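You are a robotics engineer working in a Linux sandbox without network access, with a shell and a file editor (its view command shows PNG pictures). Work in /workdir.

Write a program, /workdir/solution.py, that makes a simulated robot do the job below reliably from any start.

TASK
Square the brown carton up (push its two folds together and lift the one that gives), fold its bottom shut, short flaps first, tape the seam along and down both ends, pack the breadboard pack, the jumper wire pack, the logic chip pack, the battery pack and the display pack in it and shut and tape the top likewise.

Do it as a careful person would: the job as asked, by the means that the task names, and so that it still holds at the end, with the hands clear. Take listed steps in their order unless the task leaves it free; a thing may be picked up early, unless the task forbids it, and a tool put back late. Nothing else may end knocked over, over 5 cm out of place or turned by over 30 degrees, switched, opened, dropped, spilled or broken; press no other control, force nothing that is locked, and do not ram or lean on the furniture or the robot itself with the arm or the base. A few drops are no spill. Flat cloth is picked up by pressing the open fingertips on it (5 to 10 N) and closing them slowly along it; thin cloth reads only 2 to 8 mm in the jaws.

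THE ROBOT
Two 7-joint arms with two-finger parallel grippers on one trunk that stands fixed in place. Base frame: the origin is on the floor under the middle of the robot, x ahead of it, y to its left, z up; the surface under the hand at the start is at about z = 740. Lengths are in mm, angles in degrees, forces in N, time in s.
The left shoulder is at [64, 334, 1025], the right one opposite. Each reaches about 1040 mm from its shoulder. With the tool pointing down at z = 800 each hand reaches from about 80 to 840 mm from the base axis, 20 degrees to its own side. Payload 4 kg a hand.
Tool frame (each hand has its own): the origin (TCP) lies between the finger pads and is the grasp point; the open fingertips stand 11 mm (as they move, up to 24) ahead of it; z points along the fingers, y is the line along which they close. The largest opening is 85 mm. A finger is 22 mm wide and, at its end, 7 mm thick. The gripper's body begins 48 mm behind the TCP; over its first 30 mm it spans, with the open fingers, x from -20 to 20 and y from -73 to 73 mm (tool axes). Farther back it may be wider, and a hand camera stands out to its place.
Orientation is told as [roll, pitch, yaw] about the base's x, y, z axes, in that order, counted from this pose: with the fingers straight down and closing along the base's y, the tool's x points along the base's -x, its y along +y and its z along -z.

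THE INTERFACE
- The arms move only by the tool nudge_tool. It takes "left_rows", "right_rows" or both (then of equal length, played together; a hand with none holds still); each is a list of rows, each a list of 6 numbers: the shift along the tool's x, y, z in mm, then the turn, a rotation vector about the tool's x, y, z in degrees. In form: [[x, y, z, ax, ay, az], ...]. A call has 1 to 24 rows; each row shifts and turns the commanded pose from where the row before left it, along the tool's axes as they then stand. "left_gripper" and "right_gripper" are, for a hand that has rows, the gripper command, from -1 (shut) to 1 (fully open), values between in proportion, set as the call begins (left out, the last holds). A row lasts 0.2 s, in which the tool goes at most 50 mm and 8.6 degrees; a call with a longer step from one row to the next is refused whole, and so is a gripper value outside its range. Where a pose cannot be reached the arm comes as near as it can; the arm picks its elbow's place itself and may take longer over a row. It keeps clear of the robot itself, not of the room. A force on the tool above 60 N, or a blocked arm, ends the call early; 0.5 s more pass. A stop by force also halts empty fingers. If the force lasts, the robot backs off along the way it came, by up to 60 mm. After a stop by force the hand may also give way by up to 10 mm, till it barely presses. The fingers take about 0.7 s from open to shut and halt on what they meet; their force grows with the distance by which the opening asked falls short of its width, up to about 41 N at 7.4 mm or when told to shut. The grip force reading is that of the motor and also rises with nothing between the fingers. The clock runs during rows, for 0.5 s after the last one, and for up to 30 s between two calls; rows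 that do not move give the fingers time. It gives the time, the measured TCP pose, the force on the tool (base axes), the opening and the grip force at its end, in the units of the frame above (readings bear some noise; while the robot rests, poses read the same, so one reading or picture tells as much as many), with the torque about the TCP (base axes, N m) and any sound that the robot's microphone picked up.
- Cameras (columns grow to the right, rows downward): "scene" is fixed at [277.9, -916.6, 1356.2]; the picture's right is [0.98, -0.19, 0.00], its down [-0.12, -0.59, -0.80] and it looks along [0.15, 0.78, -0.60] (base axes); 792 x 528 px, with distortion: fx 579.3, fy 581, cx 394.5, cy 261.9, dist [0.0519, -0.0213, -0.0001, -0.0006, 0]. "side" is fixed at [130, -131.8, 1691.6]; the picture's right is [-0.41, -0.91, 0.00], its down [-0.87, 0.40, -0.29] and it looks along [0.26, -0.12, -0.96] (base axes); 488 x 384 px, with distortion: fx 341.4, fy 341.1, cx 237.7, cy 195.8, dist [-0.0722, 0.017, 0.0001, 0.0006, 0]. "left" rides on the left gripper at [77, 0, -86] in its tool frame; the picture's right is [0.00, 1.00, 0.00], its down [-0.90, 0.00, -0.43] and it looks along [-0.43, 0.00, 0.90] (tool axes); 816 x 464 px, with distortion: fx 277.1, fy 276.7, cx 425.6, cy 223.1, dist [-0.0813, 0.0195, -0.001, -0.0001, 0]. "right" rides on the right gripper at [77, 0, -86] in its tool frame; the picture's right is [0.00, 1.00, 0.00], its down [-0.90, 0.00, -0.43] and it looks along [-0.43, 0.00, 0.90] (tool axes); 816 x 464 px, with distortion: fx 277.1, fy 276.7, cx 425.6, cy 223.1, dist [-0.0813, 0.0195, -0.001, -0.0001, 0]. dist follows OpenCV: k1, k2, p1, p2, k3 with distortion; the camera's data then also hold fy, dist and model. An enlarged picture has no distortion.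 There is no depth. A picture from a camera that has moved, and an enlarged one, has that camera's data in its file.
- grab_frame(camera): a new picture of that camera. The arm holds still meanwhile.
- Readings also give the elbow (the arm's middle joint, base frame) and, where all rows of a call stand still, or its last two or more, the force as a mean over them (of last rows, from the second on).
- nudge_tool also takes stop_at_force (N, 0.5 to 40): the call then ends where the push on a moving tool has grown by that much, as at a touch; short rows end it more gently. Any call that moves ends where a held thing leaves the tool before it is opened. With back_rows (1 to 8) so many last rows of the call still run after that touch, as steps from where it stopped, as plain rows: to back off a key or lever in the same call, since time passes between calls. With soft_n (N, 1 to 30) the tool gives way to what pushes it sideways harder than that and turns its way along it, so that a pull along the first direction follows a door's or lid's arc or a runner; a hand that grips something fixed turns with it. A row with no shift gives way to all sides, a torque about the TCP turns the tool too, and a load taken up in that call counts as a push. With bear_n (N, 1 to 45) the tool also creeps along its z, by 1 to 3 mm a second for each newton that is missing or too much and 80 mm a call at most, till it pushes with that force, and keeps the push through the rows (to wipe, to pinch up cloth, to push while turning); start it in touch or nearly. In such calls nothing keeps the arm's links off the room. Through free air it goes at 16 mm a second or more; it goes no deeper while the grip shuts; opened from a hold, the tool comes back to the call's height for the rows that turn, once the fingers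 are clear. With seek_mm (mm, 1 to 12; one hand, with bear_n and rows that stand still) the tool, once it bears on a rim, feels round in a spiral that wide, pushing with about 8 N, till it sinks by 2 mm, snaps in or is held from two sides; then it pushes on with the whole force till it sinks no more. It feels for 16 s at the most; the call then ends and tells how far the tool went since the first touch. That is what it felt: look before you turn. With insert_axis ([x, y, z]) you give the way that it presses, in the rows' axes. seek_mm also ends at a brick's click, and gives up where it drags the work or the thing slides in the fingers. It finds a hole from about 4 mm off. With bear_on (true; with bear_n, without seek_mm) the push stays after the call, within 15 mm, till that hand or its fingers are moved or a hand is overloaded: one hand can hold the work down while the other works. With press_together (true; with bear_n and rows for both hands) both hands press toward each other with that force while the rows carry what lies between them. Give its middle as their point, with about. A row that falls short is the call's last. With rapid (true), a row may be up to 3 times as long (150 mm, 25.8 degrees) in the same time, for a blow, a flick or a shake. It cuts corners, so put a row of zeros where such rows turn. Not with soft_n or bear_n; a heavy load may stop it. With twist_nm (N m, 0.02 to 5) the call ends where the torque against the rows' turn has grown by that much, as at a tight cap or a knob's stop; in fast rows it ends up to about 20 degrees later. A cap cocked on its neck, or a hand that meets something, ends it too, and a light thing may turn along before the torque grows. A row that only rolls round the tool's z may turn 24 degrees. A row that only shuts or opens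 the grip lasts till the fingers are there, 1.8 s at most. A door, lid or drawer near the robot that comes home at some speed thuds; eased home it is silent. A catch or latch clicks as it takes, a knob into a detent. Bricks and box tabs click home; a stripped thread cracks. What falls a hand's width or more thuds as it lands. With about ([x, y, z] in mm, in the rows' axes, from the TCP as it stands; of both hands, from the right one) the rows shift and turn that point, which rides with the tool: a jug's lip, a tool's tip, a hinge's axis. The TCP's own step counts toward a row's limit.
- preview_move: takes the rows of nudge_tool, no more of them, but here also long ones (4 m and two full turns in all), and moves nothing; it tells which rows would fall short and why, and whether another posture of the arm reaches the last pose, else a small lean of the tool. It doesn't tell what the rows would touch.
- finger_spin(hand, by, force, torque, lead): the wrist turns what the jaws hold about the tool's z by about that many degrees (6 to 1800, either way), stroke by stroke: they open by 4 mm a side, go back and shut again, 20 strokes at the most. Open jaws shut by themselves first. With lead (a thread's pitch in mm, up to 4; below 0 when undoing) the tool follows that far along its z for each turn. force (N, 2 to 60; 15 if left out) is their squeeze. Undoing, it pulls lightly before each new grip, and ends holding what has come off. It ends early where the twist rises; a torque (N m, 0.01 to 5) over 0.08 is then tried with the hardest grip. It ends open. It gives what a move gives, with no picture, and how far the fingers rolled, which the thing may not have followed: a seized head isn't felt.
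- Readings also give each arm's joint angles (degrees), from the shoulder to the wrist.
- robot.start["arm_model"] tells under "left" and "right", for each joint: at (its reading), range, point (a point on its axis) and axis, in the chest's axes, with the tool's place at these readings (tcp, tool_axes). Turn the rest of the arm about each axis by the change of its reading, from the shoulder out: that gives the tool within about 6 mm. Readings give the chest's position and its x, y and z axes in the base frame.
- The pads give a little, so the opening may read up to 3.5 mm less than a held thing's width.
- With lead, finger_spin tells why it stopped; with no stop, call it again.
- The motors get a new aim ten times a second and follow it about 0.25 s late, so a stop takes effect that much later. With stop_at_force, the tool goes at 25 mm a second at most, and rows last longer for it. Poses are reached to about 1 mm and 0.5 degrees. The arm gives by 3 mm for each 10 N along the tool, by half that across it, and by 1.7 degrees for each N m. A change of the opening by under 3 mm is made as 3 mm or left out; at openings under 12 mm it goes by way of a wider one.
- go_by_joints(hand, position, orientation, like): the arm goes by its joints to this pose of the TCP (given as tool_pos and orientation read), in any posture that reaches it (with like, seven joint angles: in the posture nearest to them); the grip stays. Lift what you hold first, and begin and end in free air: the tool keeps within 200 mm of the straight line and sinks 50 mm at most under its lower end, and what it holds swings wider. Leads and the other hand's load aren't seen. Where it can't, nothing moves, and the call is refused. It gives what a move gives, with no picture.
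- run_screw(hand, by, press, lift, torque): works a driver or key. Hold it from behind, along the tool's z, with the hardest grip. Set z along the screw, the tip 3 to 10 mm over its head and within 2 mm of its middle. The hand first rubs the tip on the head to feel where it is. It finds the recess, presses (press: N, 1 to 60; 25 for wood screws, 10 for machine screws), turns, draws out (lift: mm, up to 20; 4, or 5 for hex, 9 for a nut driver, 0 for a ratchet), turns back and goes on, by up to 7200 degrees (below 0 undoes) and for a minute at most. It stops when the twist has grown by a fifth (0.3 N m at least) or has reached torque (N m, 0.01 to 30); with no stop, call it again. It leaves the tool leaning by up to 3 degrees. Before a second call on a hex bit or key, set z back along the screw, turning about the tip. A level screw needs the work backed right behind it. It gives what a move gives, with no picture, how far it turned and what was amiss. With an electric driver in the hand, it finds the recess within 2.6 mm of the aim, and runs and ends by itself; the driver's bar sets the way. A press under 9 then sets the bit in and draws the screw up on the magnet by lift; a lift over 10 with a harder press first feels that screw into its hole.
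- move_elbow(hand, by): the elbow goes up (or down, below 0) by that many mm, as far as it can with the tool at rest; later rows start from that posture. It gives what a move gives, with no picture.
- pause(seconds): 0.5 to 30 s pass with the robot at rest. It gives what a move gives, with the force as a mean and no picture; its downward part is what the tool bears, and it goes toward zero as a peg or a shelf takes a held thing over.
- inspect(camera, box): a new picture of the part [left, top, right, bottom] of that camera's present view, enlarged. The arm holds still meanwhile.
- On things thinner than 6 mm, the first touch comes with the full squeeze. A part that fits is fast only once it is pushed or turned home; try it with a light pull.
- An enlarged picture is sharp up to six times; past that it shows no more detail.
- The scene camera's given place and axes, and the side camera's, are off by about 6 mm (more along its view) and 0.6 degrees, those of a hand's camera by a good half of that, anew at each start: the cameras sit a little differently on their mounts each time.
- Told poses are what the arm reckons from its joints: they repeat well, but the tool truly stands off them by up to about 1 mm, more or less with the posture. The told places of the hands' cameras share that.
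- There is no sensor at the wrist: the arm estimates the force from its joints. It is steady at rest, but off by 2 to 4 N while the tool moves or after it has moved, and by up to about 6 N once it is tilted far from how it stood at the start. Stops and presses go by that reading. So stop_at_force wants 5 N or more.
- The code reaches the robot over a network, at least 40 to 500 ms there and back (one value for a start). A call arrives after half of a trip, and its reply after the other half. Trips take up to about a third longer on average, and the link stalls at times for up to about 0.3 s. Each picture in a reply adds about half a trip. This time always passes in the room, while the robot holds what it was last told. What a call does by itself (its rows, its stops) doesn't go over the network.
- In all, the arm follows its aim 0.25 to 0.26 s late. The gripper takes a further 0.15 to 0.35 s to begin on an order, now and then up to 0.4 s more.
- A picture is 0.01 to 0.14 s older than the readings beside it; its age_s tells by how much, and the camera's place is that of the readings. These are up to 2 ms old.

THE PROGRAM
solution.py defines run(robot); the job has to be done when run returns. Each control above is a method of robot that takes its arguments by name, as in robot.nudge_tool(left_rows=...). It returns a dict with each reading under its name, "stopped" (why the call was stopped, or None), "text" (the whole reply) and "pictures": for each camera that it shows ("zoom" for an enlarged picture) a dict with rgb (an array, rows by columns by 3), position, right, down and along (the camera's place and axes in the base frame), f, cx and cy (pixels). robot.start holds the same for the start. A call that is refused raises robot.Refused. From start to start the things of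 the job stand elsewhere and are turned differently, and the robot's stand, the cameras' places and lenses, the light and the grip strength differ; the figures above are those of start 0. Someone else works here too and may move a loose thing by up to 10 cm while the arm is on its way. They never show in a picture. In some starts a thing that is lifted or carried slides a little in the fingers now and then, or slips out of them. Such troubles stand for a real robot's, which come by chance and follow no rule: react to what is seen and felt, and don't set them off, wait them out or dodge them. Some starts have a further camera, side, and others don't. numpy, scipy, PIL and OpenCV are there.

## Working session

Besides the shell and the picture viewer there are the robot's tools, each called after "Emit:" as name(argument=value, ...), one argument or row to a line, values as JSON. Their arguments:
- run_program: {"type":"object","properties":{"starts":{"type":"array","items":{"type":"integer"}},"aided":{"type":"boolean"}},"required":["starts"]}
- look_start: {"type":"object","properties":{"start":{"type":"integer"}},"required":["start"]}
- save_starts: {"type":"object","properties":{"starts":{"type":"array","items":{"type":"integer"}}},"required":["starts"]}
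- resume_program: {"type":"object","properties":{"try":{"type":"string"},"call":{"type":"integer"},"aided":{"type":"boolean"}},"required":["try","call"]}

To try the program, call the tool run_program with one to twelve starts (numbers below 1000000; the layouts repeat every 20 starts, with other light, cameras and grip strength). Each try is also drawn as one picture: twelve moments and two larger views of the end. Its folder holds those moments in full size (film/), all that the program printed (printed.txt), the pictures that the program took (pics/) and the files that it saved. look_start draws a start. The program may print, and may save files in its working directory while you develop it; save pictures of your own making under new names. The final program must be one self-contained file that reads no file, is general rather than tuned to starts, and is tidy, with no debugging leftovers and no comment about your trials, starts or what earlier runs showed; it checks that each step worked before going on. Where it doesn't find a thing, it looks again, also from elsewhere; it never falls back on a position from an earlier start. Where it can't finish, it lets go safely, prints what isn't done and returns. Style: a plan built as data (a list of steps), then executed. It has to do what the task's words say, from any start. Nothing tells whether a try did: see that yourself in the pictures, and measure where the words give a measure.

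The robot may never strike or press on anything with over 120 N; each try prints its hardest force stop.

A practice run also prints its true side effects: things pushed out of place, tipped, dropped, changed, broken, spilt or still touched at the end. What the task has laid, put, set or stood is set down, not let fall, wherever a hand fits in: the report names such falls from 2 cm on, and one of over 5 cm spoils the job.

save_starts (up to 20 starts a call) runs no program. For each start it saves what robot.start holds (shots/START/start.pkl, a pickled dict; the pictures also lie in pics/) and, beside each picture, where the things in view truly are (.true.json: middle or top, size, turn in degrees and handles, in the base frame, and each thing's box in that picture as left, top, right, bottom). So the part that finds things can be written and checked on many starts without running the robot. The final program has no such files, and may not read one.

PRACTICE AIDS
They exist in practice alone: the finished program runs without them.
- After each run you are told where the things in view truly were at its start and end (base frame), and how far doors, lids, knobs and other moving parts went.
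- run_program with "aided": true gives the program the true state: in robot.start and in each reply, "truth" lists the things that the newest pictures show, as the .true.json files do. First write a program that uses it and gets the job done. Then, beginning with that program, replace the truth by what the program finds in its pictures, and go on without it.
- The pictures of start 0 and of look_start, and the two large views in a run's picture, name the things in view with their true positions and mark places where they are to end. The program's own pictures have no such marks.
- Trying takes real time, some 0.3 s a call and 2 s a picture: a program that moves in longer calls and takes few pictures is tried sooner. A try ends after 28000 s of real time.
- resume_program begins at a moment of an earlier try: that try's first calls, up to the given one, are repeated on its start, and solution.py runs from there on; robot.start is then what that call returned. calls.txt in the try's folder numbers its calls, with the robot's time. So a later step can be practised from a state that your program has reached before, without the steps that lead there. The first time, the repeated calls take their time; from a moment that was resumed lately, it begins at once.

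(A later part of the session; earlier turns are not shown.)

```bash
cd /workdir && wc -l src/*.py dev/*.py
```

```text
   306 src/a_base.py
   100 src/b_model.py
   242 src/c_eyes.py
    25 src/c_truth.py
   138 src/c_view.py
   439 src/d_job.py
    92 src/z_dev.py
    32 dev/col.py
    51 dev/data.py
    62 dev/dry.py
    24 dev/dry2.py
    25 dev/e1.py
    26 dev/e10.py
    35 dev/e11.py
    13 dev/e12.py
    20 dev/e13.py
    14 dev/e14.py
    31 dev/e15.py
    11 dev/e16.py
    15 dev/e17.py
    16 dev/e18.py
    35 dev/e19.py
    23 dev/e2.py
    23 dev/e20.py
    21 dev/e21.py
    24 dev/e3.py
    53 dev/e4.py
    16 dev/e5.py
    21 dev/e6.py
    14 dev/e7.py
    20 dev/e8.py
    23 dev/e9.py
    19 dev/ik3.py
    37 dev/kin.py
    41 dev/kin2.py
    26 dev/lay.py
    39 dev/lib0.py
   220 dev/lib1.py
     5 dev/m1.py
    32 dev/m2.py
     9 dev/m3.py
     6 dev/m4.py
    10 dev/m_res.py
    10 dev/mg.py
    16 dev/mont.py
    19 dev/opt1.py
    13 dev/opt2.py
    26 dev/opt3.py
    14 dev/v_carton.py
    10 dev/v_flat.py
    24 dev/v_pack.py
    33 dev/vt.py
  2599 total
```

```bash
cd /workdir && cat src/a_base.py src/b_model.py
```

```text
"""Square a flat carton, tape its bottom shut, pack five packs in it and tape its top shut.

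Lengths are in mm, angles in degrees, forces in N. Poses are 4x4 matrices in the base frame.
"""
import re
from collections import namedtuple
from contextlib import suppress

import cv2
import numpy as np
from scipy.optimize import least_squares
from scipy.spatial.transform import Rotation

TABLE = 740.0
HANDS = ('left', 'right')
SIDE = {'left': 1, 'right': -1}
SHOULDER = {'left': np.array([64., 334., 1025.]), 'right': np.array([64., -334., 1025.])}
UPPER_ARM, FOREARM = 421.0, 314.5
WRIST = 310.0       # from the grasp point back to the wrist
FINGER = 11.0       # half the width of a finger
OPEN = 85.0
CAMERA_AT = np.array([77., 0., -86.])


class Trouble(Exception):
    """A step did not go as it should."""


class OutOfReach(Trouble):
    """An arm fell short of a pose."""


class Dropped(Trouble):
    """A held thing has left the fingers."""


# ---------------------------------------------------------------- geometry

inv = np.linalg.inv
norm = np.linalg.norm
UP = np.array([0, 0, 1.])
DOWN = np.diag([-1., 1., -1.])


def cos(a):
    return np.cos(np.radians(a))


def sin(a):
    return np.sin(np.radians(a))


def wrap(a, period=360):
    return (a + period / 2) % period - period / 2


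def heading(v):
    return float(np.degrees(np.arctan2(v[1], v[0])))


def Rx(a):
    return np.array([[1, 0, 0], [0, cos(a), -sin(a)], [0, sin(a), cos(a)]])


def Ry(a):
    return np.array([[cos(a), 0, sin(a)], [0, 1, 0], [-sin(a), 0, cos(a)]])


def Rz(a):
    return np.array([[cos(a), -sin(a), 0], [sin(a), cos(a), 0], [0, 0, 1]])


def T(position=(0, 0, 0), rotation=None):
    pose = np.eye(4)
    pose[:3, 3] = position
    if rotation is not None:
        pose[:3, :3] = rotation
    return pose


def at(frame, points):
    """Points given in a frame, in that frame's parent."""
    return np.asarray(points, float) @ frame[:3, :3].T + frame[:3, 3]


def raised(pose, height):
    return T([0, 0, height]) @ pose


def step_between(a, b):
    """The shift and the turn from pose a to pose b, in a's axes."""
    d = inv(a) @ b
    return np.r_[d[:3, 3], Rotation.from_matrix(d[:3, :3]).as_rotvec(degrees=True)]


def swing(lean, toward):
    return Rz(toward) @ Ry(lean) @ Rz(-toward)


def attitude(facing, lean=0., toward=0.):
    """Tool axes with the camera on the side `facing` and the wrist leaning toward `toward`."""
    return swing(lean, toward) @ Rz(facing + 180) @ DOWN


def lean_and_facing(pose):
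    """The inverse of attitude(), with the lean as a vector."""
    up = -pose[:3, 2]
    lean, toward = np.degrees(np.arccos(np.clip(up[2], -1, 1))), heading(up)
    return lean * np.array([cos(toward), sin(toward)]), heading(swing(lean, toward).T @ pose[:3, 0])


def tip_ahead(opening):
    """How far the fingertips stand ahead of the grasp point."""
    return 11 + 57.15 * (np.sqrt(1 - (opening / 114.3 - 0.087) ** 2) - 0.754)


def tips_at(point, axes, opening):
    """The pose that has the middle of the fingertips at a point."""
    return T(np.asarray(point, float) - axes[:, 2] * tip_ahead(opening), axes)


def touching(point, normal, axes, opening):
    """The pose whose foremost fingertip edge lies at a point of a surface with this normal."""
    normal = np.asarray(normal, float)
    shift = sum(axes[:, i] * half * np.tanh(6 * axes[:, i] @ normal)
                for i, half in ((0, FINGER), (1, opening / 2 + 7)))
    return tips_at(np.asarray(point, float) + shift, axes, opening)


def plain_posture(hand, pose):
    """The joint angles that reach a pose with the elbow up and the wrist bent forward."""
    reach = at(pose, [0, 0, -WRIST]) - SHOULDER[hand]
    bend = np.degrees(np.arccos(np.clip((reach @ reach - UPPER_ARM ** 2 - FOREARM ** 2) / (2 * UPPER_ARM * FOREARM), -1, 1)))
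    pitch = heading([reach[2], norm(reach[:2])]) - heading([UPPER_ARM + FOREARM * cos(bend), FOREARM * sin(bend)])
    wrist = (Rz(heading(reach)) @ Ry(pitch + bend)).T @ pose[:3, :3] @ Rz(180)
    swivel, tilt, roll = Rotation.from_matrix(wrist).as_euler('ZYZ', degrees=True)
    side = SIDE[hand]
    return np.array([-side * heading(reach), pitch, 0, bend, side * swivel, tilt, side * roll])


# ---------------------------------------------------------------- the arms

class Arms:
    """Moves the hands through lists of poses and keeps the newest readings."""

    def __init__(self, robot):
        self.robot = robot
        self.now = robot.start
        self.aimed = {}                         # the commanded poses
        self.facing = {}                        # their facing, counted on past a full turn
        self.bearing = {}                       # poses with which a hand keeps pressing
        self.holding = {h: 0 for h in HANDS}    # the width of what a hand holds
        self.sounds = []
        for hand in HANDS:
            self.take_stock(hand)

    def call(self, name, **args):
        try:
            reply = getattr(self.robot, name)(**args)
        except self.robot.Refused as refusal:
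            raise Trouble('%s was refused: %s' % (name, refusal))
        if 'left_tool_pos' in reply:
            self.now = reply
        self.sounds += re.findall(r'heard: (.*)', reply['text'])
        dev.called(self, name, reply)  #dev
        return reply

    def pose(self, hand):
        turn = Rotation.from_euler('xyz', self.now[hand + '_orientation'], degrees=True)
        return T(self.now[hand + '_tool_pos'], turn.as_matrix() @ DOWN)

    def force(self, hand):
        return np.array(self.now[hand + '_wrist_force'], float)

    def opening(self, hand):
        return self.now[hand + '_opening']

    def give(self, hand):
        """How far the hand is pushed off its commanded place."""
        return self.pose(hand)[:3, 3] - self.aimed[hand][:3, 3]

    def is_near(self, hand, pose):
        step = step_between(self.aimed[hand], pose)
        return norm(step[:3]) < 20 and norm(step[3:]) < 5

    def outward(self, hand, pose):
        return heading(pose[:3, 3] - SHOULDER[hand])

    def take_stock(self, hand):
        """Read the pose, and from the last joint how far the wrist is wound."""
        self.aimed[hand] = pose = self.pose(hand)
        wound = self.outward(hand, pose) - SIDE[hand] * self.now[hand + '_joint angles'][6]
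        self.facing[hand] = wound + wrap(lean_and_facing(pose)[1] - wound)

    def knots(self, hand, poses):
        """Position, lean and facing of each pose, rolling the way that the wrist can."""
        knots, last = [], self.facing[hand]
        for pose in poses:
            lean, facing = lean_and_facing(pose)
            middle = last if abs(wrap(facing - last)) < 30 else self.outward(hand, pose)
            last = middle + wrap(facing - middle)
            knots.append(np.r_[pose[:3, 3], lean, last])
        return knots

    @staticmethod
    def pose_of(knot):
        return T(knot[:3], attitude(knot[5], norm(knot[3:5]), heading(knot[3:5])))

    def divide(self, goals, step, turn):
        """Cut the hands' ways into rows of equal number."""
        count = max(len(poses) for poses in goals.values())
        knots = {h: self.knots(h, [self.aimed[h]] + p + p[-1:] * (count - len(p))) for h, p in goals.items()}
        ways = {h: k[:1] for h, k in knots.items()}
        for i in range(count):
            rows = 1
            while True:
                parts = {h: np.linspace(k[i], k[i + 1], rows + 1) for h, k in knots.items()}
                need = max(max(norm(p[1, :3] - p[0, :3]) / step, abs(p[1, 5] - p[0, 5]) / 20,
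                               max(norm(step_between(self.pose_of(a), self.pose_of(b))[3:])
                                   for a, b in zip(p, p[1:])) / turn) for p in parts.values())
                if need <= 1.001:
                    break
                rows = max(rows + 1, int(rows * need))
            for hand, part in parts.items():
                ways[hand] += list(part[1:])
        return ways

    def move(self, left=None, right=None, lw=None, rw=None, step=45., turn=8., wait=0, **options):
        """Go through poses with either hand or both; lw and rw are openings, set at the outset.

        Returns True if a touch that was asked for ended the move.
        """
        goals, openings = {}, {'left': lw, 'right': rw}
        for hand, poses in (('left', left), ('right', right)):
            if poses is not None:
                self.bearing.pop(hand, None)
                goals[hand] = list(poses) if isinstance(poses, list) else [poses]
            elif hand in self.bearing or openings[hand] is not None:
                goals[hand] = [self.bearing.get(hand, self.aimed[hand])]
        ways = {h: way + way[-1:] * wait for h, way in self.divide(goals, step, turn).items()}
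        grips = {h + '_gripper': float(np.clip(w / 42.5 - 1, -1, 1)) for h, w in openings.items() if w is not None}
        done, total = 0, len(next(iter(ways.values()))) - 1
        while done < total:
            end = min(total, done + 24)
            rows = {}
            for hand, way in ways.items():
                poses = [self.pose_of(knot) for knot in way[done:end + 1]]
                rows[hand + '_rows'] = [step_between(a, b).tolist() for a, b in zip(poses, poses[1:])]
                self.aimed[hand], self.facing[hand] = poses[-1], way[end][5]
            reply = self.call('nudge_tool', **rows, **grips, **options)
            short = 'out of reach' in reply['text']
            if reply['stopped'] or short:
                for hand in HANDS if reply['stopped'] else ways:
                    self.take_stock(hand)
            self.check_holds()
            if short:
                raise OutOfReach('a pose was out of reach')
            if reply['stopped'] and 'left the tool' in reply['text']:
                row = min(total, done + int(re.search(r'stopped in row (\d+)', reply['text']).group(1)))
                rest = {h: [self.pose_of(k) for k in way[row:]] for h, way in ways.items() if h not in self.bearing}
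                return self.move(**rest, lw=lw, rw=rw, step=max(step, 20.), turn=8.3, **options)
            if reply['stopped'] and 'as was asked' in reply['text']:
                return True
            if reply['stopped']:
                raise Trouble('the arm was stopped: %s' % reply['stopped'])
            done, grips = end, {}
        return False

    def move_one(self, hand, poses=None, opening=None, **options):
        return self.move(**{hand: poses, hand[0] + 'w': opening}, **options)

    def check_holds(self):
        for hand, width in self.holding.items():
            if width and self.opening(hand) < width / 2:
                self.holding[hand] = 0
                raise Dropped('the %s hand lost what it held' % hand)

    def keep_pressing(self, hand):
        self.bearing[hand] = self.aimed[hand]

    def fly(self, hand, pose):
        """Go to a pose by the joints, into the plain posture."""
        angles = Rotation.from_matrix(pose[:3, :3] @ DOWN).as_euler('xyz', degrees=True)
        self.call('go_by_joints', hand=hand, position=pose[:3, 3].tolist(), orientation=angles.tolist(),
                  like=plain_posture(hand, pose).tolist())
        self.take_stock(hand)

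    def go(self, **goals):
        """Move through free air; a hand whose wrist has turned over rises first and then goes by the joints."""
        for hand in HANDS:
            joints, goal = self.now[hand + '_joint angles'], goals.get(hand)
            if goal is not None and (joints[5] < 0 or abs(joints[4]) > 120):
                rise = goal[2, 3] - self.aimed[hand][2, 3]
                if rise > 20:
                    with suppress(OutOfReach):
                        self.move_one(hand, raised(self.aimed[hand], rise))
                self.fly(hand, goal)
        self.move(**goals)

    def pause(self, seconds):
        self.call('pause', seconds=seconds)

    def picture(self, camera):
        return self.call('grab_frame', camera=camera)['pictures'][camera]


# ---------------------------------------------------------------- the things

LENGTH, WIDTH = 107.0, 76.5         # from the carton's middle to the middle of its end and long walls
CARD = 1.8                          # half the thickness of the card
FLAP = 75.0
FLAP_SHARES = 0.95, 0.94            # how much of its wall's width a long and a short flap have
LONG_HINGE, SHORT_HINGE = 46.0, 42.0
LID = LONG_HINGE + CARD             # from the carton's middle to the outside of its shut flaps
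FLAT = -87.0                        # the skew of the flat carton
ROLLER = 12.0                       # radius of the tape gun's roller
ROLLER_AT = np.array([141.5, -51., 0.])
HANDLE_AT = np.array([-45., -19.3, 0.])
HUB, HUB_AT = 36.7, np.array([35.5, 8.7, 24.5])      # radius and middle of the red disc in the roll
GUN_HEIGHT = 29.0                   # of the gun's middle, as it lies on its side
TAB = 45.0                          # how far the tape runs down each end
TRAY_FLOOR = TABLE + 4

TRAY = np.array([290., 180., 12.])

Pack = namedtuple('Pack', 'size hues saturation stack')
PACKS = {'breadboard pack': Pack((86, 56, 18), (200, 236), 0.46, 0),
         'jumper wire pack': Pack((76, 44, 28), (14, 34), 0.6, 1),
         'logic chip pack': Pack((62, 42, 24), (95, 150), 0.41, 1),
         'battery pack': Pack((66, 50, 26), (38, 64), 0.58, 0),
         'display pack': Pack((52, 40, 22), (-15, 13), 0.42, 0)}


def box(pose, size):
    """The corners of a box's six faces."""
    square = np.array([(-1, -1), (1, -1), (1, 1), (-1, 1)])
    faces = [np.roll(np.c_[np.full(4, side), square], axis, 1) for axis in range(3) for side in (-1, 1)]
    return at(pose, np.array(faces) * size / 2)


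def distance_to(pose, size, points):
    """How far, on the table, the nearest of the points lies from a box."""
    beyond = abs(at(inv(pose), points)[..., :2]) - np.array(size[:2]) / 2
    return (norm(np.maximum(beyond, 0), axis=-1) + np.minimum(beyond.max(-1), 0)).min()


class Carton:
    """The carton. Its frame has x across, y along the seam and z toward the end being worked on."""

    def __init__(self, frame, skew=0., flaps=(0, 0, 0, 0), under=(0, 0, 0, 0)):
        self.frame = frame
        self.skew = skew                        # how far it is out of square
        self.flaps = np.array(flaps, float)     # how far each is folded in: left, right (long), near, far (short)
        self.under = np.array(under, float)     # those of the other end

    def top(self):
        """The frame of the upper flaps' outside, once they are shut."""
        return self.frame @ T([0, 0, LID])

    def faces(self):
        """The corners of both faces of the four walls and the eight flaps, in the carton's frame."""
        across, along = np.array([cos(self.skew), sin(self.skew), 0]), np.array([0, 1., 0])
        middle = np.array([-WIDTH * across, WIDTH * across, -LENGTH * along, LENGTH * along])
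        half = np.array([LENGTH * along] * 2 + [WIDTH * across] * 2)
        out = np.array([[-1, 0, 0], [1, 0, 0], [across[1], -across[0], 0], [-across[1], across[0], 0]])
        hinge = np.outer([LONG_HINGE] * 2 + [SHORT_HINGE] * 2, UP)
        panels = [(middle - hinge, half, 2 * hinge, out)]
        for sign, folds in ((1, self.flaps[:, None]), (-1, self.under[:, None])):
            panels.append((middle + sign * hinge, half * np.repeat(FLAP_SHARES, 2)[:, None],
                           FLAP * (sign * UP * cos(folds) - out * sin(folds)), out * cos(folds) + sign * UP * sin(folds)))
        root, half, reach, normal = (np.concatenate(part) for part in zip(*panels))
        corners = np.stack([root - half, root + half, root + half + reach, root - half + reach], 1)
        return np.concatenate([corners + side * CARD * normal[:, None] for side in (-1, 1)])

    def corners(self):
        return at(self.frame, self.faces())

    def highest(self):
        return self.corners()[..., 2].max()

    def rest_height(self, axes):
        """The height of the middle when the carton, turned like this, touches the table."""
        return TABLE - (self.faces() @ axes[2]).min()

    def varied(self, numbers):
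        """The carton shifted in x and y, turned, skewed and with its flaps folded further by these numbers."""
        skew = self.skew + numbers[3]
        rise = WIDTH * (cos(skew) - cos(self.skew)) * abs(self.frame[2, 0])
        frame = T(self.frame[:3, 3] + [numbers[0], numbers[1], rise], Rz(numbers[2]) @ self.frame[:3, :3])
        return Carton(frame, skew, self.flaps + numbers[4:], self.under)


def flat_carton(place, yaw):
    """The carton as it lies flat, with its bottom toward the robot."""
    return Carton(T(np.r_[place, TABLE + CARD + WIDTH * cos(FLAT)], Rz(yaw) @ Ry(-90)), FLAT)


# The tool's pose in the gun's frame (x to the nose, z up as it lies) when it takes the handle.
GUN_GRIP = T(HANDLE_AT, attitude(0, 32, 180))


def gun_upright(u, z, lean):
    """The gun's pose in the frame of the carton's top, with its roller at (0, u, z)."""
    return T([0, u, z], Rx(-lean) @ Ry(90)) @ T(-ROLLER_AT)
```

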